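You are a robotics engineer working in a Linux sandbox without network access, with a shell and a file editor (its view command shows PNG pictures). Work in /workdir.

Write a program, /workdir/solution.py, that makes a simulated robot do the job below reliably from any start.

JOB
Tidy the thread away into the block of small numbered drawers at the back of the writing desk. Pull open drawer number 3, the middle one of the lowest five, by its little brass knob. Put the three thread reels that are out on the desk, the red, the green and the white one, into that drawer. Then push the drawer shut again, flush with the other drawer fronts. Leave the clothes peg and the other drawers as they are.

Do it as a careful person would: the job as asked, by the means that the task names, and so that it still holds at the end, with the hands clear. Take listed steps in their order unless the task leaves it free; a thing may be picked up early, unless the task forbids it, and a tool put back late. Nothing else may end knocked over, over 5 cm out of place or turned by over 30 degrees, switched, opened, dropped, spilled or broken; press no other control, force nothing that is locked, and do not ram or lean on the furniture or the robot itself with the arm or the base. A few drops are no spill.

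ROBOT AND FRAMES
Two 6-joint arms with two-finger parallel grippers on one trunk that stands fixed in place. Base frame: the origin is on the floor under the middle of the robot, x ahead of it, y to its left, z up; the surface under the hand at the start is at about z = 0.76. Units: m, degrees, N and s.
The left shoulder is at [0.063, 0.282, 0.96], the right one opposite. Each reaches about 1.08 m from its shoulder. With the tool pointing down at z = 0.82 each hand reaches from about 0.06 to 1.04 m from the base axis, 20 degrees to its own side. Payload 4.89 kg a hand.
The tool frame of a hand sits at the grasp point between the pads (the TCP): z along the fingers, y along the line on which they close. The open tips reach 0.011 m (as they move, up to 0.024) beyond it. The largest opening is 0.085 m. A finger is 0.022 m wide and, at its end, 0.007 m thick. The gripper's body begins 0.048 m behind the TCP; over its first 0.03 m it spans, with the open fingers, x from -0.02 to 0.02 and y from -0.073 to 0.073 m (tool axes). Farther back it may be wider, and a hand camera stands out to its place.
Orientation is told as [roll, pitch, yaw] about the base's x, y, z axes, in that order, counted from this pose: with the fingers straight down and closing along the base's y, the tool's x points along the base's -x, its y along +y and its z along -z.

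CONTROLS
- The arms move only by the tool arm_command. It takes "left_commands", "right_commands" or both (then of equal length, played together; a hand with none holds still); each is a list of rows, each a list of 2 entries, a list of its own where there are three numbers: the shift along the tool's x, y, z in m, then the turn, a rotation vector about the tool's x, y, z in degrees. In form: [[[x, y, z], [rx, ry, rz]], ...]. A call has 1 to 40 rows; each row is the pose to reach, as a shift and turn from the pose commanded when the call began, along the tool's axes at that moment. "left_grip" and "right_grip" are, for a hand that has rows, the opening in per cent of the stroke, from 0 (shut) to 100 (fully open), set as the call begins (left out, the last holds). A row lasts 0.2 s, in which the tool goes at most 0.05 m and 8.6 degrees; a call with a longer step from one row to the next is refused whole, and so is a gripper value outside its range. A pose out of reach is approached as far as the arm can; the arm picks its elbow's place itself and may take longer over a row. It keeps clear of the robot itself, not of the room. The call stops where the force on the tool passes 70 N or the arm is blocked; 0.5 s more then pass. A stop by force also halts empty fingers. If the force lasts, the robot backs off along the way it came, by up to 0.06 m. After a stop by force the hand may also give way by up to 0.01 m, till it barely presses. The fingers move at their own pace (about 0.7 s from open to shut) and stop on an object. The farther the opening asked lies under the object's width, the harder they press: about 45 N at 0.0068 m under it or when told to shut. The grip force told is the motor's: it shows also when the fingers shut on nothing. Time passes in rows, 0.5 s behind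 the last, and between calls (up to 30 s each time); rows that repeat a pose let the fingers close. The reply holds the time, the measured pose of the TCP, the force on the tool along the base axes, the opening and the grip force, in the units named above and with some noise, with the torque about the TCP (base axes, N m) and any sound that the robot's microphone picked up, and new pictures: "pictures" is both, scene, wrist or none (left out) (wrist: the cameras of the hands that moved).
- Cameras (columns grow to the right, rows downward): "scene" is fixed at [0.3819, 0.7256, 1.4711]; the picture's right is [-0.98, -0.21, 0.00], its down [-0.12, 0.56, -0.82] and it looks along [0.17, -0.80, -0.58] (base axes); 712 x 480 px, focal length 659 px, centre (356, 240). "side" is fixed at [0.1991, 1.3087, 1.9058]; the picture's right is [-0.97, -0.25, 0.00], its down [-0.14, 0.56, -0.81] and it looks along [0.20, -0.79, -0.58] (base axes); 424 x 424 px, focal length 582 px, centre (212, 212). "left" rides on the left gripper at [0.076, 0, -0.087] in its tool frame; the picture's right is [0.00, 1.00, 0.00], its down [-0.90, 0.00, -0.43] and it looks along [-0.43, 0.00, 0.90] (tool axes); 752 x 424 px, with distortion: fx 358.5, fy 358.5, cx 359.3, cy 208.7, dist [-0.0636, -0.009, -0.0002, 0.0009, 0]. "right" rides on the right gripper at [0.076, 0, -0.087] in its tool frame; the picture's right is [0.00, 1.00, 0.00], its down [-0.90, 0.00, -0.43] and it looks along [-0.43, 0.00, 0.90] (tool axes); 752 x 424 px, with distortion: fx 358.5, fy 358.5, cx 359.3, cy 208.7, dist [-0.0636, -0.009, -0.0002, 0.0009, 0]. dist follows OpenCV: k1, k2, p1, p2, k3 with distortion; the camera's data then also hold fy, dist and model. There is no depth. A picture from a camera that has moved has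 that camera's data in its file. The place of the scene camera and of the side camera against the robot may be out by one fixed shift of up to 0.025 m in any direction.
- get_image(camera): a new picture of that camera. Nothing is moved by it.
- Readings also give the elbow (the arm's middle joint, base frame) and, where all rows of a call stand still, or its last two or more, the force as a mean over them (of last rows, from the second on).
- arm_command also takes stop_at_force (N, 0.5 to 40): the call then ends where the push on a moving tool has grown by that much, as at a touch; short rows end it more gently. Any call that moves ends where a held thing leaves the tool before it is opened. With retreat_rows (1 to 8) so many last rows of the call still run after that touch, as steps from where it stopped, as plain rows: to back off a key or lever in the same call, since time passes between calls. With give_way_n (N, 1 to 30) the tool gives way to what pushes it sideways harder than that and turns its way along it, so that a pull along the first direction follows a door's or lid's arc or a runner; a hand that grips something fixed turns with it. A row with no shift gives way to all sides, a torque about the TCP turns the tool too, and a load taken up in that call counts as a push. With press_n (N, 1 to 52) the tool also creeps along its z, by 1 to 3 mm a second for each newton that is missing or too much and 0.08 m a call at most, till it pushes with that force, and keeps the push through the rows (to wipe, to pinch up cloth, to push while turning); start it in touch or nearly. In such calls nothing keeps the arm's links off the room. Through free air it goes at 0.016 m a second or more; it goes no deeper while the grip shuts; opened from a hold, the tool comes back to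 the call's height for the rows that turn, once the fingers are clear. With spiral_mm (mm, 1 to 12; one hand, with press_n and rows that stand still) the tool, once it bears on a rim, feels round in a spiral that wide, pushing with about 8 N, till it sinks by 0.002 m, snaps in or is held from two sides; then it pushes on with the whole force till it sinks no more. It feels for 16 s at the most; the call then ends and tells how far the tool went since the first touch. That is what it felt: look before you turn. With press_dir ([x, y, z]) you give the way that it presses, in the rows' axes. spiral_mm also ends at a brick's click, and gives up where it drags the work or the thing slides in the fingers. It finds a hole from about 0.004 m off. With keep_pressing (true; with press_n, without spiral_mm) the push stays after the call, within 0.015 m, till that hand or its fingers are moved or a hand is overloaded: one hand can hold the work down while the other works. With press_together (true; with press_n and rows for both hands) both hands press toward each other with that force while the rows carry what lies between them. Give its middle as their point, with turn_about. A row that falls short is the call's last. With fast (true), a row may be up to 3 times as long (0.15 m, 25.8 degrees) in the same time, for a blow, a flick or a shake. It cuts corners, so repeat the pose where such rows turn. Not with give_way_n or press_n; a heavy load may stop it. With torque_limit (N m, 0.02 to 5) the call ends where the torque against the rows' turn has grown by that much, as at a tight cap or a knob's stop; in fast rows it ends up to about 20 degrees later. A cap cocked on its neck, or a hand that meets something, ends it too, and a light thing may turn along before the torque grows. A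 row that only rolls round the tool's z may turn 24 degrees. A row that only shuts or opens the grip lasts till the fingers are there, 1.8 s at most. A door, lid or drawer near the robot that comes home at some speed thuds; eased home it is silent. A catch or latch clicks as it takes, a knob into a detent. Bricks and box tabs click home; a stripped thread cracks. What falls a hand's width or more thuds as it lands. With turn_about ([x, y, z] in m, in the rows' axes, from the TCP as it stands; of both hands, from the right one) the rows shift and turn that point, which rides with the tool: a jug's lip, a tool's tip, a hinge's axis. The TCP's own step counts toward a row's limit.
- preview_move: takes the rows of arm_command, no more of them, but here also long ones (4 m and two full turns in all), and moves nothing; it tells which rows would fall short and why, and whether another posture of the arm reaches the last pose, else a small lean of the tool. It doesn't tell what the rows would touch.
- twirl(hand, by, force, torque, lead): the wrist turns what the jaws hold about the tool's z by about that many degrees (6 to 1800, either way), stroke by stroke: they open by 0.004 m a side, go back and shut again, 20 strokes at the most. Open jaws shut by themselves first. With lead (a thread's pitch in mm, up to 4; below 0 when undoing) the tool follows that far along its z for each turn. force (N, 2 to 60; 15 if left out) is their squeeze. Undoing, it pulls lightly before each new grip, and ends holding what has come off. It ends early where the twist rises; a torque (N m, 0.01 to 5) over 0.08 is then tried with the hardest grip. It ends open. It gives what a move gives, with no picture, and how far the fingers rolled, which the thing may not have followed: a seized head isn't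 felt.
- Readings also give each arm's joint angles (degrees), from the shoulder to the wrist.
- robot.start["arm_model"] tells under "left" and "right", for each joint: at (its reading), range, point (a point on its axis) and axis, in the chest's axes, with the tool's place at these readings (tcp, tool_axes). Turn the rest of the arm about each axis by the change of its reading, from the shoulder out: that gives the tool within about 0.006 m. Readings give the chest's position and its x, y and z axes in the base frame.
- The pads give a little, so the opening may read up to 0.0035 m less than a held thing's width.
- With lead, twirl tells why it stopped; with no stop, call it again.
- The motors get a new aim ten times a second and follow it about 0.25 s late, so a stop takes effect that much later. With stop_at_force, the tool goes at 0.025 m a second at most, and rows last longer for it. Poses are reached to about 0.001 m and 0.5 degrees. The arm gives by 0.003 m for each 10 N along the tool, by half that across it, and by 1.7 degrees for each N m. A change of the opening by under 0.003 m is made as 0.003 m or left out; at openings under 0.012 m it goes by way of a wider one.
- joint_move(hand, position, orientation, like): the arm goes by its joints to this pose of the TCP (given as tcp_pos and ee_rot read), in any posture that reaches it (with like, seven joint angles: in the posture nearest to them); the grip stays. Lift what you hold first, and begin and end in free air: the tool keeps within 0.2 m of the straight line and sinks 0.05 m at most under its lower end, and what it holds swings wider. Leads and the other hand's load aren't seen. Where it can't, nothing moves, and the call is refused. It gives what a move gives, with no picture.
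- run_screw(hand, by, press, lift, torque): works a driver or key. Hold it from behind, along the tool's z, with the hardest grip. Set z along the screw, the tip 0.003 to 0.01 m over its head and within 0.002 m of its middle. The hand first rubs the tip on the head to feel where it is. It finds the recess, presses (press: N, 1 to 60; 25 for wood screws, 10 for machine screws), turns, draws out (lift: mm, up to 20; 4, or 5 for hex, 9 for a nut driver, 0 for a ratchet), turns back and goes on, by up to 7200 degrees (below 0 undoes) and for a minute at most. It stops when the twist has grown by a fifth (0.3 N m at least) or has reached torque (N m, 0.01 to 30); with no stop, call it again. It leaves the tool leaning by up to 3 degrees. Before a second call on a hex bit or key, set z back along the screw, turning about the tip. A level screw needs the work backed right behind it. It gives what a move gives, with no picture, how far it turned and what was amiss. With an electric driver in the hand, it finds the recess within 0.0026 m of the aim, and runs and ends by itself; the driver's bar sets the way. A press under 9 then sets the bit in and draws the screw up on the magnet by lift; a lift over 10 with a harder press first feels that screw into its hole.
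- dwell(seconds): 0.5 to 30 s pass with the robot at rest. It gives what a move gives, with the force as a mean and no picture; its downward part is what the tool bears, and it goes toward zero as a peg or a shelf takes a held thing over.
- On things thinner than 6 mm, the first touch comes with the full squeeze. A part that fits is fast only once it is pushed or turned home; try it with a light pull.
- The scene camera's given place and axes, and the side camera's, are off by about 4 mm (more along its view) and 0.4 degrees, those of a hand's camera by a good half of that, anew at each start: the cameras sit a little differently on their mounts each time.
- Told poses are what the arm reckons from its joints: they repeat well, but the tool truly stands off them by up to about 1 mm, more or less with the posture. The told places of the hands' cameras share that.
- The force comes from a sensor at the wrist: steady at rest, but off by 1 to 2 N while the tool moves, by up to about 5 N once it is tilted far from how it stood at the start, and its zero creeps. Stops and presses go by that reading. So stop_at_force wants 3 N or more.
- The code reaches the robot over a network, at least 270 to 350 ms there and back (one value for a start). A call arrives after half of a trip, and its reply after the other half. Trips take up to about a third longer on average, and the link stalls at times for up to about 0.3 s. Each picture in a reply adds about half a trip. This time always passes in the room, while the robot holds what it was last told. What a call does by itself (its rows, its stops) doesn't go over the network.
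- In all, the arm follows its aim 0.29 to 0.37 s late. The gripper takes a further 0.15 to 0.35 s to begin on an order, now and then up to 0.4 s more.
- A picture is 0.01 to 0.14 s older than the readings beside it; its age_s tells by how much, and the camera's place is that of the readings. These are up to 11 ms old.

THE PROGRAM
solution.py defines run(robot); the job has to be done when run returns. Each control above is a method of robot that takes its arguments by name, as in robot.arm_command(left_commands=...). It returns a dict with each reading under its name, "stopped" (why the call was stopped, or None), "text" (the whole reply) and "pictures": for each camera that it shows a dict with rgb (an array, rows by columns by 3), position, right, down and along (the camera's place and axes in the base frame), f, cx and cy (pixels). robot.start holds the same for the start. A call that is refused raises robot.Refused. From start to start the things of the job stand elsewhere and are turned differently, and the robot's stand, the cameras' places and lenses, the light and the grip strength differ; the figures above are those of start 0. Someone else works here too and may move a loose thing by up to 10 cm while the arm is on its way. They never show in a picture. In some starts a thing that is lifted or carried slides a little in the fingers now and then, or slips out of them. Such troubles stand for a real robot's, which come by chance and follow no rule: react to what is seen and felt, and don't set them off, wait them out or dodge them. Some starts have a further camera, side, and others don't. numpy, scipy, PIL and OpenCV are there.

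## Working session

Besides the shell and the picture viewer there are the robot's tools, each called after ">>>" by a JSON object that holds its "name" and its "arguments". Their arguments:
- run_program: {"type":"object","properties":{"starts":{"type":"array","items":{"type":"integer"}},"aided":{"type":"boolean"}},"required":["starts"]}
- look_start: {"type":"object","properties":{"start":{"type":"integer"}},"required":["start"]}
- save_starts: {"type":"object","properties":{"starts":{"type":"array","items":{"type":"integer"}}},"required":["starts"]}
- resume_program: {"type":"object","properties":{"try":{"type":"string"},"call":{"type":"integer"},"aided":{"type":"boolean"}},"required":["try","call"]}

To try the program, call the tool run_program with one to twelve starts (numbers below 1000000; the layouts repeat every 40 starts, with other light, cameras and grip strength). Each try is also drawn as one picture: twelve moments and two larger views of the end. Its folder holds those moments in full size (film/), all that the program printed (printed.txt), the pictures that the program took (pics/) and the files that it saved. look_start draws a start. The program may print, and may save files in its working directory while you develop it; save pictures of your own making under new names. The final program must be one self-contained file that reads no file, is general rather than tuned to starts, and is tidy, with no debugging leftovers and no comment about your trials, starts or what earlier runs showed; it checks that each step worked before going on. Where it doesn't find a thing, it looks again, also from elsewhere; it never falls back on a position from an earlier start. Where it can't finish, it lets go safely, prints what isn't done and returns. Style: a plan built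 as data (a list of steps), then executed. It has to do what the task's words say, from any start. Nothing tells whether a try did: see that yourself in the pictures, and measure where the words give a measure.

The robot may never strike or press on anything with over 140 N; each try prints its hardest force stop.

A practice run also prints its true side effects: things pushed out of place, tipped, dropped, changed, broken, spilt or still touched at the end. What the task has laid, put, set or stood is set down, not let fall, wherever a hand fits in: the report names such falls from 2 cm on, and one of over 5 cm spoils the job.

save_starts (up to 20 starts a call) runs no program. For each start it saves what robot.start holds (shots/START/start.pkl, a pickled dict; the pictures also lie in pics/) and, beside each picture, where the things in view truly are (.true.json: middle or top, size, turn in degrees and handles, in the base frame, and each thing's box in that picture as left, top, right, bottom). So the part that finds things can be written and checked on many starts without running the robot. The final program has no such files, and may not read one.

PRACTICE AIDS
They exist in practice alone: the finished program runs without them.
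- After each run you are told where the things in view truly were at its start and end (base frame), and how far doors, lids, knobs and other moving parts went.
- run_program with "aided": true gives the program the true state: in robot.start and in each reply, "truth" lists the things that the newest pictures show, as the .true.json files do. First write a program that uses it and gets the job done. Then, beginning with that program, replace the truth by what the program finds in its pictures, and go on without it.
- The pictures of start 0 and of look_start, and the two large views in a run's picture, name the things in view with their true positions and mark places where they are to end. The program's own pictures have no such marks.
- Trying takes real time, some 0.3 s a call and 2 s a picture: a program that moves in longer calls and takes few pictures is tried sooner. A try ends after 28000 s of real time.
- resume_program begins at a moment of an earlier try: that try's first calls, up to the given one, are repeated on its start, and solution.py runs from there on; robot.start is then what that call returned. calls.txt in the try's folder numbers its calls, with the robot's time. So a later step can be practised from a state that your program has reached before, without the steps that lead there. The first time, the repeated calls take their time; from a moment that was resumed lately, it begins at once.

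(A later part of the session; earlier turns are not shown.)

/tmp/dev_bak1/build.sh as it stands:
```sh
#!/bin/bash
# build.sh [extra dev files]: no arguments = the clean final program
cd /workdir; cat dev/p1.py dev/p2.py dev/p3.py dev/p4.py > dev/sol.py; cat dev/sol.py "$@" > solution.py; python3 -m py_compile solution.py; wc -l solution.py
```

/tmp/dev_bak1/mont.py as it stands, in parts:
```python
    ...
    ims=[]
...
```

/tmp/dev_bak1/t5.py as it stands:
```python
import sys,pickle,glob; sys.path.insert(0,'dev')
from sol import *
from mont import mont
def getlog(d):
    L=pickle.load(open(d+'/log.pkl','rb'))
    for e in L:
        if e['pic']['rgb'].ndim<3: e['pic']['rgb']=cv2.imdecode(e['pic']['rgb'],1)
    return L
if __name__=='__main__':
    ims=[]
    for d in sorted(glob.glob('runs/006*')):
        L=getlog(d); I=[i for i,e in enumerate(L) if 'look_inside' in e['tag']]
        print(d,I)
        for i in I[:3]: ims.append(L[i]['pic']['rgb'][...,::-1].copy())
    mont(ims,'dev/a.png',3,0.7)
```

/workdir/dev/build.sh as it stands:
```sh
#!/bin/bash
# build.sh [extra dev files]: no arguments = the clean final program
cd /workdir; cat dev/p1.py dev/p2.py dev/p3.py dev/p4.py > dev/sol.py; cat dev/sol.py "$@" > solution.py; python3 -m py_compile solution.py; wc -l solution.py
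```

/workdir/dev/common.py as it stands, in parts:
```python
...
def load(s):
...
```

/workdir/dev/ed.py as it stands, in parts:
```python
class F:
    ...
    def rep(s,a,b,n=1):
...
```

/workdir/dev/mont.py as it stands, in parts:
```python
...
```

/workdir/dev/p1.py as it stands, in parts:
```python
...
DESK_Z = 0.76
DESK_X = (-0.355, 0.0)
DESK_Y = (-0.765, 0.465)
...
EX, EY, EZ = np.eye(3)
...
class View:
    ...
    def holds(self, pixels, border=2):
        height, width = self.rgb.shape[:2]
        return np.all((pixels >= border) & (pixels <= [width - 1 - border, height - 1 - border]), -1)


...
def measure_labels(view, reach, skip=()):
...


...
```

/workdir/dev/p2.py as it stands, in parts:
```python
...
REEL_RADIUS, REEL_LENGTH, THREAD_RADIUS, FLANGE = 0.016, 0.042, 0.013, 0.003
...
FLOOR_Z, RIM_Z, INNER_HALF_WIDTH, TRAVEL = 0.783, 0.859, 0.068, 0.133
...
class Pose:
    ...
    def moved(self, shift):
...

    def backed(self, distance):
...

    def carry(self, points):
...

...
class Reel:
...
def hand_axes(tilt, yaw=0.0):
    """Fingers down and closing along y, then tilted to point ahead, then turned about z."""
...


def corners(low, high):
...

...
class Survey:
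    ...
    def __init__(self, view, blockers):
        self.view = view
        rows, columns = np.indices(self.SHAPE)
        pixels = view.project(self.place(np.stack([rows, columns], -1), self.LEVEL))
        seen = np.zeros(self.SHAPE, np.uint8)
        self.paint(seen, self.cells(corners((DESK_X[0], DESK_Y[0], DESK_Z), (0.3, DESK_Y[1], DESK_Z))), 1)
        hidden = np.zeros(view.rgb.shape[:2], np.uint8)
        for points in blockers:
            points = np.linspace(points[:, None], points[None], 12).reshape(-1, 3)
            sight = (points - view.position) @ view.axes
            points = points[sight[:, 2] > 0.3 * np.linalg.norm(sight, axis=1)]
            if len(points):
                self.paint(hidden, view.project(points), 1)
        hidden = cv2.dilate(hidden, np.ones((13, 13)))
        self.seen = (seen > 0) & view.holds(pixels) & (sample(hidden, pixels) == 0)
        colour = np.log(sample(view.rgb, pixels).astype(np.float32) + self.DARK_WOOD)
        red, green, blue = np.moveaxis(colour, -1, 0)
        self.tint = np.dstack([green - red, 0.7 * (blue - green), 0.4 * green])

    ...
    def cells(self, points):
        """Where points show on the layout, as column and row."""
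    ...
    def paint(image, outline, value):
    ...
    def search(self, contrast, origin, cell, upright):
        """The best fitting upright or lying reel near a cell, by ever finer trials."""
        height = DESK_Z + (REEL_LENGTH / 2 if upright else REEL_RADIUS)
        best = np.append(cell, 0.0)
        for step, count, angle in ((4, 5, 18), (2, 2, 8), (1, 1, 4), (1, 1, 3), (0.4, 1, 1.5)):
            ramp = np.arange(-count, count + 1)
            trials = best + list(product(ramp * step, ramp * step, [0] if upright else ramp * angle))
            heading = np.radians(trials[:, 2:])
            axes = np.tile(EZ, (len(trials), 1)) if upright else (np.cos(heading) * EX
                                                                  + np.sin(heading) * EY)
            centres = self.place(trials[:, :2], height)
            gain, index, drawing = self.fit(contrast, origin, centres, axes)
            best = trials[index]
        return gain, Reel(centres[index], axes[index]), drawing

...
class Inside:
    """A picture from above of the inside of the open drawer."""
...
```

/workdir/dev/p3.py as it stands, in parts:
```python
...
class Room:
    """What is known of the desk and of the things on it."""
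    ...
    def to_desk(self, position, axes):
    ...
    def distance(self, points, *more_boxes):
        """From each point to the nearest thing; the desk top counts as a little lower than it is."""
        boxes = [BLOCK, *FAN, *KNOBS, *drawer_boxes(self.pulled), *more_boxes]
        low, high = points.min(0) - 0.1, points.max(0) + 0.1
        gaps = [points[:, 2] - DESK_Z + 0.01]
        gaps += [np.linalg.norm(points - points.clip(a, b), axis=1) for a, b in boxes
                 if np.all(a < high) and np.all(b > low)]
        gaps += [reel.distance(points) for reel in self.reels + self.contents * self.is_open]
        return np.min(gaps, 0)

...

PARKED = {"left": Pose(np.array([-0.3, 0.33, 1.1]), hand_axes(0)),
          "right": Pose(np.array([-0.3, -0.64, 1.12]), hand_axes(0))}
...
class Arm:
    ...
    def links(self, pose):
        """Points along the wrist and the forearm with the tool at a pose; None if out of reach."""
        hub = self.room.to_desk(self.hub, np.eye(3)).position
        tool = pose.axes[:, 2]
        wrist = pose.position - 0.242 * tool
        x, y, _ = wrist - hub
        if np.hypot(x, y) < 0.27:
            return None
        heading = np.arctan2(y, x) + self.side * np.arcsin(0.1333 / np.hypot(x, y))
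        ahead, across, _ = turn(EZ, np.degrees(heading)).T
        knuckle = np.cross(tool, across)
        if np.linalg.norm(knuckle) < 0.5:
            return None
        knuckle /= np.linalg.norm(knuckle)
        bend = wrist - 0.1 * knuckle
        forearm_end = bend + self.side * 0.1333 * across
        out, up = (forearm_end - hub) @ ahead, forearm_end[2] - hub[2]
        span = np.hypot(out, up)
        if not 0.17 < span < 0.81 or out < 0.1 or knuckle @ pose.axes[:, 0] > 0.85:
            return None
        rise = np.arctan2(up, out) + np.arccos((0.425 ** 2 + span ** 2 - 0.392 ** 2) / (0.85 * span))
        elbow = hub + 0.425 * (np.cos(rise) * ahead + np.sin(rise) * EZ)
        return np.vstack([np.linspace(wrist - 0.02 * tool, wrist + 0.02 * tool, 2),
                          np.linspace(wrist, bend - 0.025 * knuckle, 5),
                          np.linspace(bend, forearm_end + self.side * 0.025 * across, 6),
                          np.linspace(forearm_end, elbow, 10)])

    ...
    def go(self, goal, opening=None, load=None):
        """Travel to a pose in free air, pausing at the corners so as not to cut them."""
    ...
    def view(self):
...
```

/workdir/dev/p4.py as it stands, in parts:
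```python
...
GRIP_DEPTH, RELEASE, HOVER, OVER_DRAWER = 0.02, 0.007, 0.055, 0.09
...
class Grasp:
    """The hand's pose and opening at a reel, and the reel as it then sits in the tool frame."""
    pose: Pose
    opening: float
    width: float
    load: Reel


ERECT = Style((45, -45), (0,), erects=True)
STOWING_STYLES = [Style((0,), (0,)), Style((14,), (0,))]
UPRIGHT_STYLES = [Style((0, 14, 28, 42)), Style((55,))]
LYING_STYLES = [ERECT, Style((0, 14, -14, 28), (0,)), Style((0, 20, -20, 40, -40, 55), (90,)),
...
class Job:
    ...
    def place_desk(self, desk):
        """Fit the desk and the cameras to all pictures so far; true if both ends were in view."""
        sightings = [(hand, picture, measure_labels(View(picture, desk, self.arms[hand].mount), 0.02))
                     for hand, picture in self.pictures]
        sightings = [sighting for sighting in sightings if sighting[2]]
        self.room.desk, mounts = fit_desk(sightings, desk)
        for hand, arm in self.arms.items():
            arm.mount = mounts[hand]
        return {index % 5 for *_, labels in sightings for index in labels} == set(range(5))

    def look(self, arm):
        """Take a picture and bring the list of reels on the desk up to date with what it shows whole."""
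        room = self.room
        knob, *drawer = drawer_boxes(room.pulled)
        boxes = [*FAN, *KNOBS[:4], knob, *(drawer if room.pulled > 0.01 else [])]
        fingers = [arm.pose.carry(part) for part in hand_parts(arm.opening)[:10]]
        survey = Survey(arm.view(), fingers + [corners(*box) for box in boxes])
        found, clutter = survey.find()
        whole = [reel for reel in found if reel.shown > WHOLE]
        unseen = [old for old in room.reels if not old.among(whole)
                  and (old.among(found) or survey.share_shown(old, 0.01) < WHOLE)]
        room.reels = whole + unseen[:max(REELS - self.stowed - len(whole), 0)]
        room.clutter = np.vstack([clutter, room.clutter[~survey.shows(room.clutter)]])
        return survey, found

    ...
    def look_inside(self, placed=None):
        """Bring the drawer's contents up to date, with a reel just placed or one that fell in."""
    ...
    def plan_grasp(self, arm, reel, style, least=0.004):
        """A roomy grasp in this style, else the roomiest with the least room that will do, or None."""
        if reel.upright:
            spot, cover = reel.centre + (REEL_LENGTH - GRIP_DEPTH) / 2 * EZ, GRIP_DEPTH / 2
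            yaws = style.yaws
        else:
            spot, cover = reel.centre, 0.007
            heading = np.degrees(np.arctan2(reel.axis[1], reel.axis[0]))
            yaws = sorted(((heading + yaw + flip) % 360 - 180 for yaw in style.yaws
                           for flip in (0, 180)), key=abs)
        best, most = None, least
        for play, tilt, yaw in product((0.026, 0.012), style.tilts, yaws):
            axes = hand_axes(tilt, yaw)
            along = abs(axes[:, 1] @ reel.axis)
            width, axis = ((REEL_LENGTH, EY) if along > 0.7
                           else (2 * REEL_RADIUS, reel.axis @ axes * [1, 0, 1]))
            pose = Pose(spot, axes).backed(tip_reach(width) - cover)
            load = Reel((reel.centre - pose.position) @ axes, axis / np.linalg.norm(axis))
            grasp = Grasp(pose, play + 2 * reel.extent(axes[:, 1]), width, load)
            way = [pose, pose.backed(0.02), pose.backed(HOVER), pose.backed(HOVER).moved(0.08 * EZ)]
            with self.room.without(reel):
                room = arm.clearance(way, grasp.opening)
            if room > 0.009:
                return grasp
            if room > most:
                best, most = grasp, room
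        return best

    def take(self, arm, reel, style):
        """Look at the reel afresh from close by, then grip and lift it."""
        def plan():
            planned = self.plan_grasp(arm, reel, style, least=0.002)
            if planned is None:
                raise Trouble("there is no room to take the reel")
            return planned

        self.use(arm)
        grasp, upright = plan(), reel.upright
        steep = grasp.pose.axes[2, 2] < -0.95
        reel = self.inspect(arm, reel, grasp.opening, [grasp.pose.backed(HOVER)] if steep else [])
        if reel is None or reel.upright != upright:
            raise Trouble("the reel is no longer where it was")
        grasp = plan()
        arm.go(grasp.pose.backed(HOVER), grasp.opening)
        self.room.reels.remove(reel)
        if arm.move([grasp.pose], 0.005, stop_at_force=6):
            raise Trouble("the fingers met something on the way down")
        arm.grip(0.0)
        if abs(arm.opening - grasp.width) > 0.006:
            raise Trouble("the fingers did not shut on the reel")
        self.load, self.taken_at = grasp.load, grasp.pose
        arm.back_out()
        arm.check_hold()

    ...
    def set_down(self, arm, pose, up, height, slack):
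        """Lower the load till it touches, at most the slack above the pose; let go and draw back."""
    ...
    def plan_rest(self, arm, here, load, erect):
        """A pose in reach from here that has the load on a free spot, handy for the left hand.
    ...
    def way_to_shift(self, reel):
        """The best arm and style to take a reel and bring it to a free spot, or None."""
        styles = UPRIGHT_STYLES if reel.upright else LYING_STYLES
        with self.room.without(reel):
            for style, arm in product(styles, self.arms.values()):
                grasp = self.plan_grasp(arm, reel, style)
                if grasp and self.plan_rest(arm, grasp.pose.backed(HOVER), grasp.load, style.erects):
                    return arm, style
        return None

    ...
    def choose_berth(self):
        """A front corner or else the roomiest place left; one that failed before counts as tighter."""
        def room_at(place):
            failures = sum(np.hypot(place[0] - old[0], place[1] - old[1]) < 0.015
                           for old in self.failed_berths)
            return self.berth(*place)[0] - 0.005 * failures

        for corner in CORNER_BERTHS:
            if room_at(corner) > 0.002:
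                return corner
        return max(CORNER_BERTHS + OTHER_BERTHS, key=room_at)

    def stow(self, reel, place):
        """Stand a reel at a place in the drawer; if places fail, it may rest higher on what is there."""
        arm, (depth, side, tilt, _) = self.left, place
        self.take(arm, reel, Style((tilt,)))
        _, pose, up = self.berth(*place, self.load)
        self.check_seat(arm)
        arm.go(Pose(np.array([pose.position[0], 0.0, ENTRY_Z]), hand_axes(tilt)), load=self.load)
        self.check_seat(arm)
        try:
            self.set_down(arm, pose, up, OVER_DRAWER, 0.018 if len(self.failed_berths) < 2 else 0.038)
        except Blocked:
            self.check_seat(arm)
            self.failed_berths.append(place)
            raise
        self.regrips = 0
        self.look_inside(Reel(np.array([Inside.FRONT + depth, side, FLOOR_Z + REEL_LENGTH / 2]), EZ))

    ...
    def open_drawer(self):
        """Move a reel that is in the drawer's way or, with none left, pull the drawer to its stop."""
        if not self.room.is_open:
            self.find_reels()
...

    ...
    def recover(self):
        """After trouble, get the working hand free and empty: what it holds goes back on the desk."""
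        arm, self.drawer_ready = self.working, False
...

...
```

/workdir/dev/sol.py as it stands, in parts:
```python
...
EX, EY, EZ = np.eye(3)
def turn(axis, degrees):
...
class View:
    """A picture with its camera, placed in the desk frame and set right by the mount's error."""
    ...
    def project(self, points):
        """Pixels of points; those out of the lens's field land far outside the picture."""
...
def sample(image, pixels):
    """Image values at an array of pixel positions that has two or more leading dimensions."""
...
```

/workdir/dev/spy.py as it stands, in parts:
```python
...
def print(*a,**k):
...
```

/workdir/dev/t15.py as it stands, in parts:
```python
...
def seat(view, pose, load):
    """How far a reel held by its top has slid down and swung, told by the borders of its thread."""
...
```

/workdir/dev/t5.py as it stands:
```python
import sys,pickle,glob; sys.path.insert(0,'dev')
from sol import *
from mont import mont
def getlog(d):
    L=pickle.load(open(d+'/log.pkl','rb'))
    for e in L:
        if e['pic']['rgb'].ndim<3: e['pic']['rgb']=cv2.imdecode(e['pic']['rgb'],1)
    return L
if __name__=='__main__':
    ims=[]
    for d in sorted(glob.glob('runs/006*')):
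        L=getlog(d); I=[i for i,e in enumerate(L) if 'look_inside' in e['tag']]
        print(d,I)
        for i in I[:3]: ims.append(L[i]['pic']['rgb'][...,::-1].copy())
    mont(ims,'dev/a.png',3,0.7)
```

```bash
cd /workdir && cat dev/t15.py; cat dev/spy.py; cat dev/t14.py; ls runs | tail -30; nproc
```

```text
from t5 import *
np.set_printoptions(precision=1,suppress=True,linewidth=200)
def seat(view, pose, load):
    """How far a reel held by its top has slid down and swung, told by the borders of its thread."""
    red, green, blue = np.moveaxis(np.log(cv2.GaussianBlur(view.rgb.astype(np.float32), (0, 0), 1.0) + Survey.DARK_WOOD), -1, 0)
    hue = np.dstack([red,green,blue])
    up = -np.sign(load.axis[2]) * load.axis
    angle = np.radians(np.arange(-45, 46, 5))[:, None]
    def score(trial):
        slid, swung = trial
        top = load.centre + (REEL_LENGTH / 2 - FLANGE - slid) * up
        axis = turn(EY, swung) @ up
        arc = np.cos(angle) * np.cross(axis, EY) + np.sin(angle) * EY
        borders = view.project(pose.carry(np.array([top + REEL_RADIUS * arc, top - (REEL_LENGTH - 2 * FLANGE) * axis + THREAD_RADIUS * arc])))
        upper, lower = (sample(hue, borders + [0, 3]) - sample(hue, borders - [0, 3])).mean(1)
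        return -upper@lower
    best = max(product(np.arange(-0.004, 0.022, 0.001), range(-30, 50, 2)), key=score)
    return best[0]*1000,best[1],score(best)**.5
if __name__=='__main__':
  for d in sorted(glob.glob('runs/00[678]*')):
    L=getlog(d); out=[]
    for i,e in enumerate(L):
        if e.get('load') is None or abs(e['load'][1][2])<.9: continue
        r=Room(); r.desk=e['desk']; A=Rotation.from_euler('xyz',e['read']['ee_rot'],degrees=True).as_matrix()@hand_axes(0)
        pose=r.to_desk(e['read']['tcp_pos'],A); load=Reel(*e['load'])
        T=[(A.T@(np.array(x['centre'])-e['read']['tcp_pos'])-load.centre,x['tilt']) for x in e['truth'] if x['name']=='thread reel']
        er,t=min(T,key=lambda x:np.linalg.norm(x[0]))
        s=seat(View(e['pic'],e['desk'],e['mount']),pose,load)
        if abs(s[0])>2 or abs(s[1]+2)>3 or not s[2]>.17: out.append('#%d %.0f %d %.2f (x%.1f z%.1f)'%(i,*s,er[0]*1000,er[2]*1000))
    print(d[5:],' | '.join(out))


# ======== development wrapper (not part of the final program)
import pickle, sys, traceback, time
np.set_printoptions(precision=4,suppress=True,linewidth=250)
_LOG=[]; _F=None
def _w(*a): print(*a,file=_F,flush=True)
def _true(t):
    return [(x['centre'],x['tilt']) for x in (t or []) if x['name']=='thread reel' and (x['centre'][0]<_job.room.desk[0] or x['centre'][2]<.85)]
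def _who():
    return '/'.join(f.name for f in traceback.extract_stack()[:-2] if f.name in Job.__dict__ or f.name in ('go','grip'))
class _Spy:
    def __init__(s,r): s.r=r; s.start={k:v for k,v in r.start.items() if k!='truth'}; s.Refused=r.Refused; s.last=r.start
    def __getattr__(s,n): return getattr(s.r,n)
    def arm_command(s,**k):
        h='left' if 'left_commands' in k else 'right'
        if 'HOOK' in globals(): k=HOOK(s,h,k,_who()) or k
        l=s.last=s.r.arm_command(**k)
        p=_job.room.to_desk(l[h+'_tcp_pos'],np.eye(3)).position
        _w('  %.1f'%l['clock'],h[0],_who(),len(k[h+'_commands']),p,l[h+'_ee_rot'],'op',l[h+'_opening'],'F',l[h+'_ft_force'],'STOP '+l['stopped'][:100] if l['stopped'] else '',[x for x in l['text'].split('\n') if 'sound' in x.lower() or 'thud' in x] or '')
        if _job.load is not None and l.get('truth'):
            A=Rotation.from_euler('xyz',l[h+'_ee_rot'],degrees=True).as_matrix()@hand_axes(0)
            c=[(A.T@(np.array(c)-l[h+'_tcp_pos'])-_job.load.centre,t) for c,t in _true(l['truth'])]
            if c:
                e,t=min(c,key=lambda x:np.linalg.norm(x[0])); _w('      INHAND err mm',np.round(e*1000,1),'tilt',t,'model %.0f'%np.degrees(np.arccos(min(1,abs((A@_job.load.axis)[2])))))
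        return l
    def get_image(s,camera):
        o=s.r.get_image(camera=camera); r=_job.room
        p=dict(o['pictures'][camera]); p['rgb']=cv2.imencode('.png',p['rgb'])[1]
        _LOG.append(dict(hand=camera,pic=p,truth=o.get('truth'),tag=_who(),desk=r.desk.copy(),pulled=r.pulled,mount=_job.arms[camera].mount.copy(),clock=s.last['clock'],load=None if _job.load is None else (_job.load.centre,_job.load.axis),read={k[len(camera)+1:]:v for k,v in s.last.items() if k.startswith(camera)}))
        return o
def _cmp(reels):
    d=_job.room.desk; T=_true(_LOG[-1]['truth']); out=[]
    for r in reels:
        c=turn(EZ,d[2])@r.centre+[d[0],d[1],0]
        e=min(((c-t,k) for t,k in T),key=lambda x:np.linalg.norm(x[0])) if T else (np.zeros(3),-1)
        out.append('%s%s err%s t%d'%('U' if r.upright else 'L',np.round(r.centre[:2]*1000),np.round(e[0][:2]*1000,1),e[1]))
    return out
def _wrap(name,after):
    f=getattr(Job,name)
    def g(self,*a,**k):
        t=time.process_time(); o=f(self,*a,**k); _w(name.upper(),'#%d'%(len(_LOG)-1),after(self,o),'cpu %.1f'%(time.process_time()-t)); return o
    setattr(Job,name,g)
_wrap('look',lambda j,o:(_cmp(o[1]),'known',len(j.room.reels),'clutter',len(j.room.clutter)))
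_wrap('look_inside',lambda j,o:(_cmp(j.room.contents),'stowed',j.stowed))
_wrap('look_at_front',lambda j,o:j.room.pulled)
_wrap('place_desk',lambda j,o:(o,j.room.desk,j.left.mount))
_wrap('choose_berth',lambda j,o:np.array(o))
_ms=measure_seat
def measure_seat(*a):
    o=_ms(*a); _w('SEAT #%d %.0f %d'%(len(_LOG)-1,o[0]*1000,o[1])); return o
_init=Job.__init__
def _i(self,r):
    global _job; _job=self; _init(self,r)
Job.__init__=_i
_run=run; _print=print
def print(*a,**k):
    _print(*a,**k)
    if 'file' not in k: _print('>>>',*a,file=_F,flush=True)
def run(robot):
    global _F; _F=open('trace.txt','w'); _LOG.clear()
    try: _run(_Spy(robot))
    finally: pickle.dump(_LOG,open('log.pkl','wb')); _F.close()
from t5 import *
ims=[]
for a in sys.argv[1:]:
    d,I=a.split(':'); L=getlog('runs/'+d)
    for i in I.split(','):
        im=L[int(i)]['pic']['rgb'][150:390,260:460,::-1].copy(); cv2.putText(im,d+' #'+i,(5,15),0,.45,(255,255,0),1); ims.append(im)
while len(ims)>6 and len(ims)%6: ims.append(ims[0]*0)
cv2.imwrite('dev/a.png',np.vstack([np.hstack(ims[i:i+6]) for i in range(0,len(ims),6)]))
009_start1
009_start10
009_start6
009_start7
010_start11
010_start12
010_start13
010_start14
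010_start15
010_start16
010_start28
010_start31
011_start16
011_start17
011_start18
011_start19
011_start20
011_start21
012_start22
012_start23
012_start25
012_start26
013_start17
013_start27
013_start29
013_start30
013_start32
013_start33
013_start34
013_start35
2
```

```bash
cd /workdir && PYTHONPATH=dev python3 dev/t14.py 013_start35:18,28 && grep -h SEAT runs/01[123]*/trace.txt | awk '{print $3,$4}' | sort | uniq -c | sort -rn | head -50; cat dev/t5.py | head -30
```

```text
import sys,pickle,glob; sys.path.insert(0,'dev')
from sol import *
from mont import mont
def getlog(d):
    L=pickle.load(open(d+'/log.pkl','rb'))
    for e in L:
        if e['pic']['rgb'].ndim<3: e['pic']['rgb']=cv2.imdecode(e['pic']['rgb'],1)
    return L
if __name__=='__main__':
    ims=[]
    for d in sorted(glob.glob('runs/006*')):
        L=getlog(d); I=[i for i,e in enumerate(L) if 'look_inside' in e['tag']]
        print(d,I)
        for i in I[:3]: ims.append(L[i]['pic']['rgb'][...,::-1].copy())
    mont(ims,'dev/a.png',3,0.7)Traceback (most recent call last):
  File "/workdir/dev/t14.py", line 1, in <module>
    from t5 import *
  File "/workdir/dev/t5.py", line 2, in <module>
    from sol import *
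  File "/workdir/dev/sol.py", line 11, in <module>
    import cv2
ModuleNotFoundError: No module named 'cv2'
```

View /workdir/dev/a.png

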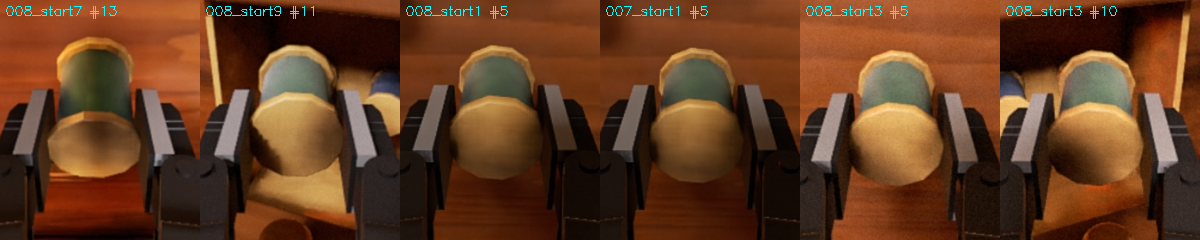

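```bash
cd /workdir && python3 dev/t14.py 013_start35:18,28 && grep -h SEAT runs/01[123]*/trace.txt | awk '{print $3,$4}' | sort | uniq -c | sort -rn | head -50
```

```text
     20 -0 -2
     19 0 -2
     15 1 -2
     11 -1 -2
      9 -1 0
      7 0 0
      4 3 6
      4 1 -4
      4 0 -4
      4 -0 -4
      3 1 6
      2 4 6
      2 0 6
      2 -2 -4
      2 -1 -4
      1 6 -2
      1 21 -12
      1 2 6
      1 2 -2
      1 14 34
      1 1 4
      1 -4 0
      1 -2 -2
      1 -13 36
```

View /workdir/dev/a.png

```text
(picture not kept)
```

```bash
cd /workdir && cat > dev/t16.py <<'E'
from t5 import *
import sys
def table(view, pose, load):
    hue = np.diff(np.log(cv2.GaussianBlur(view.rgb.astype(np.float32), (0, 0), 1.5) + 10))
    up, half = -np.sign(load.axis[2]) * load.axis, REEL_LENGTH / 2 - FLANGE
    angle = np.radians(np.arange(-45, 46, 5))[:, None]
    trials = []
    for slid, swung in product(np.arange(-0.014, 0.022, 0.001), range(-30, 50, 2)):
        top, axis = load.centre + (half - slid) * up, turn(EY, swung) @ up
        arc = np.cos(angle) * np.cross(axis, EY) + np.sin(angle) * EY
        borders = view.project(pose.carry(np.array([top + REEL_RADIUS * arc,
                                                    top - 2 * half * axis + THREAD_RADIUS * arc])))
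        upper, lower = (sample(hue, borders + [0, 3]) - sample(hue, borders - [0, 3])).mean(1)
        trials.append((-upper @ lower, slid, swung))
    return np.array(trials)
out=[]
for d in sorted(glob.glob('runs/00[6789]*')+glob.glob('runs/01*')):
    try: L=getlog(d)
    except Exception as x: print(d,x); continue
    for i,e in enumerate(L):
        if e.get('load') is None or abs(e['load'][1][2])<.9 or not e['truth']: continue
        r=Room(); r.desk=e['desk']; A=Rotation.from_euler('xyz',e['read']['ee_rot'],degrees=True).as_matrix()@hand_axes(0)
        pose=r.to_desk(e['read']['tcp_pos'],A); load=Reel(*e['load'])
        T=[(A.T@(np.array(x['centre'])-e['read']['tcp_pos'])-load.centre,x['tilt']) for x in e['truth'] if x['name']=='thread reel']
        if not T: continue
        er,t=min(T,key=lambda x:np.linalg.norm(x[0]))
        out.append((d[5:],i,er,table(View(e['pic'],e['desk'],e['mount']),pose,load)))
pickle.dump(out,open('dev/seat.pkl','wb'))
print(len(out))
for d,i,er,T in out:
    ok=(abs(T[:,1])<=.0085)&(abs(T[:,2])<=12)
    b=T[T[:,0].argmax()]; c=T[ok][T[ok,0].argmax()]
    if c[0]<b[0] or np.linalg.norm(er)>.005 or b[0]<.04:
        print(d,i,'true',np.round(er*1000,1),'best %.3f %.0f %d'%(b[0],b[1]*1000,b[2]),'near %.3f %.0f %d'%(c[0],c[1]*1000,c[2]),'ratio %.2f'%(c[0]/b[0]))
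E
python3 dev/t16.py
```

```text
262
006_start24 8 true [-1.3 -0.1  9.2] best 0.106 9 -8 near 0.086 8 -8 ratio 0.80
006_start24 9 true [-5.2  0.   8.3] best 0.093 10 -16 near 0.012 -6 12 ratio 0.13
006_start24 20 true [3.2 1.2 0.3] best 0.153 -8 16 near 0.090 -8 12 ratio 0.59
006_start24 21 true [ 3.5  0.2 -0. ] best 0.122 -13 4 near 0.015 -8 -4 ratio 0.13
012_start23 8 true [ -0.8   0.6 -20.3] best 0.038 17 -30 near 0.027 5 -10 ratio 0.70
012_start23 9 true [ -3.8   0.8 -20.2] best 0.268 12 -30 near 0.205 1 -12 ratio 0.77
012_start25 20 true [-1.5  0.8  0.2] best 0.196 -12 36 near 0.191 -1 -2 ratio 0.98
013_start35 17 true [ -0.2   1.  -13.4] best 0.145 -13 -2 near 0.014 3 -6 ratio 0.10
013_start35 18 true [  0.5   0.7 -14. ] best 0.144 -0 34 near 0.041 8 -8 ratio 0.29
013_start35 28 true [-2.   1.3  0.8] best 0.180 -13 36 near 0.176 -1 -4 ratio 0.98
```

```bash
cd /workdir && sed -i "s|pose=r.to_desk(e\['read'\]\['tcp_pos'\],A); load=Reel(\*e\['load'\])|pose=r.to_desk(e['read']['tcp_pos'],A); load=Reel(e['load'][0]-EZ*{('012_start23',8):.021,('012_start23',9):.021,('013_start35',17):.014,('013_start35',18):.014}.get((d[5:],i),0),e['load'][1])|; s|sorted(glob.glob('runs/00\[6789\]\*')+glob.glob('runs/01\*'))|['runs/012_start23','runs/013_start35','runs/006_start24']|" dev/t16.py && python3 dev/t16.py; python3 dev/t14.py 006_start24:8,9,20,21 012_start23:8,9
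```

```text
54
013_start35 18 true [0.5 0.7 0. ] best 0.144 14 34 near 0.109 1 -2 ratio 0.75
013_start35 28 true [-2.   1.3  0.8] best 0.180 -13 36 near 0.176 -1 -4 ratio 0.98
006_start24 8 true [-1.3 -0.1  9.2] best 0.106 9 -8 near 0.086 8 -8 ratio 0.80
006_start24 9 true [-5.2  0.   8.3] best 0.093 10 -16 near 0.012 -6 12 ratio 0.13
006_start24 20 true [3.2 1.2 0.3] best 0.153 -8 16 near 0.090 -8 12 ratio 0.59
006_start24 21 true [ 3.5  0.2 -0. ] best 0.122 -13 4 near 0.015 -8 -4 ratio 0.13
```

View /workdir/dev/a.png

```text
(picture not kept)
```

```bash
cd /workdir && cat dev/ed.py && cat > /tmp/e1.py <<'E'
import sys; sys.path.insert(0,'dev')
from ed import F
with F('dev/p1.py') as f:
    f.rep('''        height, width = self.rgb.shape[:2]
        return np.all((pixels >= border) & (pixels <= [width - 1 - border, height - 1 - border]), -1)''',
'''        last = np.subtract(self.rgb.shape[1::-1], 1)
        return np.all((pixels >= border) & (pixels <= last - border), -1)''')
with F('dev/p2.py') as f:
    f.rep('''        self.paint(seen, self.cells(corners((DESK_X[0], DESK_Y[0], DESK_Z), (0.3, DESK_Y[1], DESK_Z))), 1)''',
'''        top = corners((DESK_X[0], DESK_Y[0], DESK_Z), (0.3, DESK_Y[1], DESK_Z))
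        self.paint(seen, self.cells(top), 1)''')
    f.rep('''            trials = best + list(product(ramp * step, ramp * step, [0] if upright else ramp * angle))''',
'''            turns = [0] if upright else ramp * angle
            trials = best + list(product(ramp * step, ramp * step, turns))''')
    f.rep('''        trials.append((-upper @ lower, slid, swung))''',
'''        likelihood = 1 - abs(swung) / 100
        trials.append((-upper @ lower * likelihood, slid, swung))''')
with F('dev/p3.py') as f:
    f.rep('''the desk top counts as a little lower than it is."""''','''the desk top counts as 1 cm lower than it is."""''')
    f.rep('''        rise = np.arctan2(up, out) + np.arccos((0.425 ** 2 + span ** 2 - 0.392 ** 2) / (0.85 * span))
        elbow = hub + 0.425 * (np.cos(rise) * ahead + np.sin(rise) * EZ)''',
'''        crook = np.arccos((UPPER_ARM ** 2 + span ** 2 - FOREARM ** 2) / (2 * UPPER_ARM * span))
        rise = np.arctan2(up, out) + crook
        elbow = hub + UPPER_ARM * (np.cos(rise) * ahead + np.sin(rise) * EZ)''')
    f.rep('''PARKED = {"left"''','''UPPER_ARM, FOREARM, WRIST_OFFSET = 0.425, 0.392, 0.1333
PARKED = {"left"''')
    f.rep('np.arcsin(0.1333 /','np.arcsin(WRIST_OFFSET /')
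    f.rep('self.side * 0.1333 * across','self.side * WRIST_OFFSET * across')
with F('dev/p4.py') as f:
    f.rep('''        sightings = [(hand, picture, measure_labels(View(picture, desk, self.arms[hand].mount), 0.02))
                     for hand, picture in self.pictures]
        sightings = [sighting for sighting in sightings if sighting[2]]
''','''        sightings = [(hand, picture, labels) for hand, picture in self.pictures if (
            labels := measure_labels(View(picture, desk, self.arms[hand].mount), 0.02))]
''')
    f.rep('"""Take a picture and bring the list of reels on the desk up to date with what it shows whole."""','"""Take a picture and update the list of reels on the desk with what it shows whole."""')
    f.rep('"""A roomy grasp in this style, else the roomiest with the least room that will do, or None."""','"""A roomy grasp in this style, else the roomiest with at least so much room, or None."""')
    f.rep('abs(arm.opening - grasp.width) > 0.006','abs(arm.opening - grasp.width) > 0.008')
    f.rep('''                if grasp and self.plan_rest(arm, grasp.pose.backed(HOVER), grasp.load, style.erects):''',
'''                if grasp and self.plan_rest(arm, grasp.hover, grasp.load, style.erects):''')
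    f.rep('''    width: float
    load: Reel
''','''    width: float
    load: Reel

    @property
    def hover(self):
        return self.pose.backed(HOVER)
''')
    f.rep('way = [pose, pose.backed(0.02), pose.backed(HOVER), pose.backed(HOVER).moved(0.08 * EZ)]','way = [pose, pose.backed(0.02), grasp.hover, grasp.hover.moved(0.08 * EZ)]')
    f.rep('[grasp.pose.backed(HOVER)] if steep','[grasp.hover] if steep')
    f.rep('arm.go(grasp.pose.backed(HOVER), grasp.opening)','arm.go(grasp.hover, grasp.opening)')
    f.rep('"""A front corner or else the roomiest place left; one that failed before counts as tighter."""','"""A front corner or else the roomiest place left; one that failed counts as tighter."""')
    f.rep('"""Stand a reel at a place in the drawer; if places fail, it may rest higher on what is there."""','"""Stand a reel at a place in the drawer; once places have failed, it may rest higher."""')
    f.rep('''        try:
            self.set_down(arm, pose, up, OVER_DRAWER, 0.018 if len(self.failed_berths) < 2 else 0.038)''',
'''        slack = 0.018 if len(self.failed_berths) < 2 else 0.038
        try:
            self.set_down(arm, pose, up, OVER_DRAWER, slack)''')
    f.rep('''        self.look_inside(Reel(np.array([Inside.FRONT + depth, side, FLOOR_Z + REEL_LENGTH / 2]), EZ))''',
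'''        centre = np.array([Inside.FRONT + depth, side, FLOOR_Z + REEL_LENGTH / 2])
        self.look_inside(Reel(centre, EZ))''')
    f.rep('"""Move a reel that is in the drawer\'s way or, with none left, pull the drawer to its stop."""','"""Move a reel out of the drawer\'s way or, with none left, pull the drawer to its stop."""')
    f.rep('"""After trouble, get the working hand free and empty: what it holds goes back on the desk."""','"""After trouble, get the working hand free and empty: its load goes back on the desk."""')
E
python3 /tmp/e1.py && bash dev/build.sh && awk 'length>100{print FILENAME":"FNR": "length}' dev/p?.py; python3 -m pyflakes solution.py 2>&1 | head; grep -n -i "spy\|hook\|truth\|pickle\|open(" solution.py; time python3 dev/kin.py slip 0 16 2>&1 | tail -8
```

```text
class F:
    def __init__(s,p): s.p=p; s.s=open(p).read()
    def __enter__(s): return s
    def __exit__(s,t,*a):
        if t is None: open(s.p,'w').write(s.s)
    def rep(s,a,b,n=1):
        assert s.s.count(a)==n,(s.s.count(a),a); s.s=s.s.replace(a,b)
    def between(s,a,b,new):
        i=s.s.index(a); j=s.s.index(b,i); s.s=s.s[:i]+new+s.s[j:]
1294 solution.py
dev/p3.py:165: 101
dev/p4.py:241: 101
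python3.13: No module named pyflakes
561:    def is_open(self):
9 False [0.838, 0.07] lU[-304 -140] lU[-288 -197] slip lL[-287 -181] lU[-220 -180] lU[-208 -467] lU[-190 -300] slip lL[ -81 -107] {'Pushing the drawer in for a moment to ge': 21} (12, 0.13)
ok 15 of 16 takes [0 0 0 1 4 0 1 1 1 0 2 0 3 2 1] cpu 2.1875 12 high 0
real	0m19.839s
user	0m35.188s
sys	0m0.526s
```

```bash
cd /workdir && sed -n 165p dev/p3.py && sed -n 241p dev/p4.py && cat dev/kin.py && python3 dev/kin.py slip 9 10 -v 2>&1 | cut -c1-200 | head -60
```

```text
        """Ways to the goal, the plainest first. A load stays low over the desk as long as it can."""
        """Lower the load till it touches, at most the slack above the pose; let go and draw back."""
"""kinematic dry runs of the planning: python3 dev/kin.py mode first last [-v]"""
import sys,pickle,time,json,io,contextlib,copy,collections,os
os.environ['OMP_NUM_THREADS']='1'; os.environ['OPENBLAS_NUM_THREADS']='1'
sys.path.insert(0,'dev')
import sol
from sol import *
from multiprocessing import Pool
np.set_printoptions(precision=3,suppress=True,linewidth=200)
START=pickle.load(open('shots/0/start.pkl','rb')); LAY=json.load(open('dev/layouts.json')); V='-v' in sys.argv
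class Fake:
    class Refused(Exception): pass
    def __init__(s,desk,reels,g,slip):
        s.o=np.array([*desk,0]); s.reels=reels; s.g=g; s.slip=slip; s.pulled=0.; s.inside=[]
        s.pose=dict(PARKED); s.op={h:FULL_OPENING for h in PARKED}; s.held=None; s.knob=False; s.takes=[]; s.top=0
        s.start={**START,**s.reply(None)}
    def reply(s,stop):
        r={'stopped':stop}
        for h,p in s.pose.items():
            r[h+'_tcp_pos']=p.position+s.o; r[h+'_opening']=s.op[h]; r[h+'_finger_force']=40*bool(s.held or s.knob)
            r[h+'_ee_rot']=Rotation.from_matrix(p.axes@hand_axes(0).T).as_euler('xyz',degrees=True)
        return r
    def land(s,at,lo=.03,hi=.12):
        for n in range(9999):
            a,b=s.g.uniform(0,2*np.pi,2); c=at[:2]+s.g.uniform(lo,hi+n*.001)*np.array([np.cos(a),np.sin(a)])
            r=Reel(np.array([*c,DESK_Z+.016]),np.array([np.cos(b),np.sin(b),0])) if s.g.random()<.8 else Reel(np.array([*c,DESK_Z+.021]),EZ)
            R=Room(); R.pulled=s.pulled; R.reels=s.reels
            pts=circles(r.centre+np.outer((-.5,0,.5),r.axis*REEL_LENGTH),r.axis,REEL_RADIUS).reshape(-1,3)
            if -.345<c[0] and not (c[0]>-.065 and c[1]<-.44) and R.distance(pts).min()>.001 and not (c[0]>-s.pulled and abs(c[1])<.08) and np.linalg.norm(s.peg[:,:2]-c,axis=1).min()>.025: return r
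    def arm_command(s,**k):
        h='left' if 'left_commands' in k else 'right'; P=s.pose[h]; rows=k[h+'_commands']; g=k.get(h+'_grip'); stop=None
        if g==0:
            tip=P.carry(np.array([0,0,.018])); near=[r for r in s.reels if np.linalg.norm(r.centre-tip)<.02]
            if near:
                r=near[0]; s.reels.remove(r); s.held=Reel(P.axes.T@(r.centre-P.position),P.axes.T@r.axis); s.op[h]=.0419 if abs(s.held.axis[1])>.7 else .0308
                s.held.axis=EY if s.op[h]>.04 else s.held.axis*[1,0,1]/np.linalg.norm(s.held.axis[::2])
                s.takes.append('%s%s%s'%(h[0],'U' if r.upright else 'L',np.round(r.centre[:2]*1000).astype(int))); s.left=s.g.uniform(.03,.4) if s.g.random()<s.slip else 99
            elif np.linalg.norm(tip-[-s.pulled-.013,0,KNOB_Z])<.015: s.knob=True; s.op[h]=.0236
            else: s.op[h]=0
        elif g is not None:
            s.op[h]=g/100*FULL_OPENING; s.knob=False
            if s.held:
                r=Reel(P.carry(s.held.centre),P.axes@s.held.axis); s.held=None
                r.axis=EZ if r.upright else r.axis*[1,1,0]/np.linalg.norm(r.axis[:2])
                if r.centre[0]>-s.pulled and abs(r.centre[1])<.07: r.centre[1]*=1.22; r.centre[2]=.804; s.inside.append(r)
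                else: s.reels.append(r)
        for a,b in rows:
            p=Pose(P.carry(np.array(a)),P.axes@turn(b,1.)); d=p.position-s.pose[h].position
            if s.knob:
                n=s.pulled-d[0]; s.pulled=float(np.clip(n,0,TRAVEL))
                if abs(n-s.pulled)>1e-6: stop='force'; s.pose[h]=p.moved((n-s.pulled)*EX); break
            s.pose[h]=p
            if s.held:
                c=p.carry(s.held.centre); z=abs((p.axes@s.held.axis)[2]); low=c[2]-z*.021-np.sqrt(max(0,1-z*z))*.016; s.top=max(s.top,low-DESK_Z)
                s.left-=np.linalg.norm(d)
                if s.left<0 and not (c[0]>-s.pulled and abs(c[1])<.07): s.held=None; s.op[h]=0; s.reels.append(s.land(c)); stop='left'; s.takes.append('slip'); break
                if 'stop_at_force' in k and low<(FLOOR_Z if c[0]>-s.pulled and abs(c[1])<.07 else DESK_Z): stop='force'; break
        if V: print('   ',h[0],len(rows),s.pose[h].position,s.reply(0)[h+'_ee_rot'].round(),round(s.op[h],4),stop or '')
        return s.reply(stop)
class Sv:
    def share_shown(s,*a): return 1.
class J(Job):
    def look(s,arm):
        s.room.reels=[Reel(r.centre+[*s.robot.g.normal(0,.0005,2),0],r.axis) for r in s.robot.reels]; s.room.clutter=s.robot.peg; return Sv(),list(s.room.reels)
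    def look_at_front(s): s.use(s.left).go(FRONT_VIEW,FULL_OPENING); s.look(s.left); s.room.pulled=s.robot.pulled
    def look_inside(s,placed=None):
        s.use(s.left).go(INSIDE_VIEW,FULL_OPENING); s.stowed=len(s.robot.inside)+s.pre
        s.room.contents=s.robot.inside+[Reel(np.array([-.03,y,.804]),EZ) for y in (-.028,.028)]
    def check_seat(s,arm): pass
    def choose_berth(s): return [*CORNER_BERTHS,(.05,0.,14,0)][(s.stowed-s.pre+s.off)%3]
def one(a):
    mode,k=a; g=np.random.default_rng(k); _,desk,R,peg=LAY[k%40]
    f=Fake(desk,[Reel(np.array([*c,.781]),EZ) for c in R],g,{'slip':.4}.get(mode,0))
    peg=peg[0] if peg else [-.3,-.37]; f.peg=np.array([[peg[0]+x,peg[1]+y,DESK_Z] for x in (-.005,.005) for y in np.arange(-.036,.04,.012)])
    plan=PLAN[3:]
    if mode in('one','shut'):
        f.reels=[]; f.pulled=TRAVEL*(mode=='one'); f.reels=[f.land(np.array([g.uniform(-.3,-.02),g.uniform(-.5,.2)]),0,.04)]
    if V: print(f.reels)
    j=J(f); j.room.desk=np.array([*desk,0.]); j.pre=j.stowed=3-len(f.reels); j.off=k%3*(j.pre>0); j.room.pulled=f.pulled
    out=io.StringIO(); t=time.process_time()
    with contextlib.redirect_stdout(sys.stdout if V else out):
        ok=all(carry_out(j,st,n if mode=='slip' else 10) for _,st,n in plan)
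    msgs=collections.Counter(l for l in out.getvalue().split('\n') if l and 'slipped' not in l and ('Pushing' not in l or not ok))
    return k,ok,desk,f.takes,dict(msgs),round(time.process_time()-t),round(float(f.top),2)
if __name__=='__main__':
    A=[(sys.argv[1],k) for k in range(int(sys.argv[2]),int(sys.argv[3]))]
    O=list(map(one,A)) if V else Pool(2).map(one,A,1)
    for o in O:
        if not o[1] or o[4] or V: print(o[0],o[1],o[2],' '.join(o[3][:9]),{k[:40]:v for k,v in o[4].items()},o[5:])
    print('ok',sum(o[1] for o in O),'of',len(O),'takes',np.bincount([len(o[3]) for o in O]),'cpu',np.mean([o[5] for o in O]),max(o[5] for o in O),'high',sum(o[6]>.16 for o in O))
[Reel(centre=array([-0.304, -0.14 ,  0.781]), axis=array([0., 0., 1.]), shown=1.0), Reel(centre=array([-0.288, -0.197,  0.781]), axis=array([0., 0., 1.]), shown=1.0), Reel(centre=array([-0.208, -0.467
    r 2 [-0.3  -0.64  1.12] [0. 0. 0.] 0.0853 
    l 17 [-0.32 -0.2   1.13] [ 0. -8.  0.] 0.0853 
    l 10 [-0.2  -0.    0.99] [ 0. -8.  0.] 0.0853 
    l 8 [-0.057 -0.     0.858] [  0. -40.   0.] 0.045 
    l 12 [-0.025 -0.     0.82 ] [  0. -40.   0.] 0.045 
    l 6 [-0.025 -0.     0.82 ] [  0. -40.   0.] 0.0236 
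    l 19 [-0.15 -0.    0.82] [  0. -40.   0.] 0.0236 
    l 21 [-0.158 -0.     0.82 ] [  0. -40.   0.] 0.0236 force
    l 6 [-0.158 -0.     0.82 ] [  0. -40.   0.] 0.045 
    l 5 [-0.19  -0.     0.858] [  0. -40.   0.] 0.045 
    l 8 [-0.2  -0.    0.99] [ 0. -8.  0.] 0.0853 
    l 6 [-0.093 -0.     1.   ] [0. 0. 0.] 0.0853 
    l 11 [-0.304 -0.139  0.86 ] [  0.   0. -20.] 0.058 
    l 4 [-0.304 -0.139  0.86 ] [  0.   0. -20.] 0.058 
    l 12 [-0.304 -0.139  0.805] [  0.   0. -20.] 0.058 
    l 6 [-0.304 -0.139  0.805] [  0.   0. -20.] 0.0308 
    l 5 [-0.304 -0.139  0.86 ] [  0.   0. -20.] 0.0308 
    l 15 [-0.088 -0.     0.931] [-0.  0. -0.] 0.0308 
    l 6 [-0.088 -0.002  0.916] [20.  0.  0.] 0.0308 
    l 15 [-0.088  0.023  0.845] [20.  0.  0.] 0.0308 
    l 40 [-0.088  0.029  0.831] [20.  0.  0.] 0.0308 force
    l 6 [-0.088  0.029  0.831] [20.  0.  0.] 0.0378 
    l 9 [-0.088  0.02   0.854] [20.  0.  0.] 0.0378 
    l 6 [-0.088 -0.002  0.916] [20.  0.  0.] 0.0378 
    l 6 [-0.093  0.     1.   ] [0. 0. 0.] 0.0853 
    l 11 [-0.288 -0.197  0.86 ] [0. 0. 0.] 0.058 
    l 4 [-0.288 -0.197  0.86 ] [0. 0. 0.] 0.058 
    l 13 [-0.288 -0.197  0.805] [0. 0. 0.] 0.058 
    l 6 [-0.288 -0.197  0.805] [0. 0. 0.] 0.0308 
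    l 5 [-0.288 -0.197  0.86 ] [0. 0. 0.] 0.0308 
    l 16 [-0.208 -0.118  0.86 ] [0. 0. 0.] 0 left
Trouble: the reel slipped out of the fingers.
    l 4 [-0.208 -0.118  0.86 ] [0. 0. 0.] 0 
    l 8 [-0.2  -0.    0.99] [-0. -8. -0.] 0.0853 
    l 6 [-0.093 -0.     1.   ] [0. 0. 0.] 0.0853 
    l 11 [-0.287 -0.181  0.876] [0. 0. 0.] 0.058 
    l 10 [-0.337 -0.174  0.826] [  0. -45.  -8.] 0.058 
    l 12 [-0.298 -0.179  0.787] [  0. -45.  -8.] 0.058 
    l 6 [-0.298 -0.179  0.787] [  0. -45.  -8.] 0.0308 
    l 5 [-0.337 -0.174  0.826] [  0. -45.  -8.] 0.0308 
    l 23 [-0.22  -0.169  0.847] [-0. 45. 90.] 0.0308 
    l 9 [-0.22  -0.169  0.807] [-0. 45. 90.] 0.0308 
    l 40 [-0.22  -0.169  0.791] [-0. 45. 90.] 0.0308 force
    l 6 [-0.22  -0.169  0.791] [-0. 45. 90.] 0.0378 
    l 9 [-0.22  -0.169  0.816] [-0. 45. 90.] 0.0378 
    l 4 [-0.22  -0.169  0.847] [ 0. 45. 90.] 0.0378 
    l 17 [-0.22 -0.18  0.86] [-0.  0.  0.] 0.058 
    l 4 [-0.219 -0.181  0.859] [-0.  0.  0.] 0.058 
    l 13 [-0.219 -0.181  0.804] [-0.  0.  0.] 0.058 
    l 6 [-0.219 -0.181  0.804] [-0.  0.  0.] 0.0308 
    l 5 [-0.219 -0.181  0.859] [-0.  0.  0.] 0.0308 
    l 14 [-0.088 -0.     0.931] [-0.  0.  0.] 0.0308 
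    l 6 [-0.088  0.002  0.916] [-20.   0.   0.] 0.0308 
    l 15 [-0.088 -0.023  0.845] [-20.   0.   0.] 0.0308 
    l 40 [-0.088 -0.029  0.831] [-20.   0.   0.] 0.0308 force
    l 6 [-0.088 -0.029  0.831] [-20.   0.   0.] 0.0378 
    l 9 [-0.088 -0.02   0.854] [-20.   0.   0.] 0.0378 
    l 6 [-0.088  0.002  0.916] [-20.   0.   0.] 0.0378 
    l 6 [-0.093 -0.     1.   ] [-0.  0. -0.] 0.0853 
```

```bash
cd /workdir && sed -i "s/' '.join(o\[3\]\[:9\])/' '.join(o[3][-7:])/; s/return k,ok,desk,f.takes,dict/return k,ok,(desk,[(r.centre,r.axis) for r in f.reels]),f.takes,dict/" dev/kin.py && python3 - <<'E'
import sys; sys.path.insert(0,'dev')
from ed import F
with F('dev/p3.py') as f: f.rep('A load stays low over the desk as long as it can.','A load stays low over the desk while it can.')
with F('dev/p4.py') as f: f.rep('at most the slack above the pose; let go and draw back.','at most the slack above the pose; let go, draw back.')
E
bash dev/build.sh; python3 dev/kin.py slip 0 80 2>&1 | cut -c1-330 | tail
```

```text
1294 solution.py
9 False ([0.838, 0.07], [(array([-0.018, -0.136,  0.781]), array([0., 0., 1.]))]) lU[-190 -300] slip lL[ -81 -107] slip lL[-110 -259] lU[-160 -270] slip {'Pushing the drawer in for a moment to ge': 21} (15, 0.13)
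ok 79 of 80 takes [ 0  0  0  7 12  4  9  6  5  5  5  3  6  6  3  0  4  1  0  2  0  0  0  0  0  0  0  0  0  0  2] cpu 2.15 15 high 0
```

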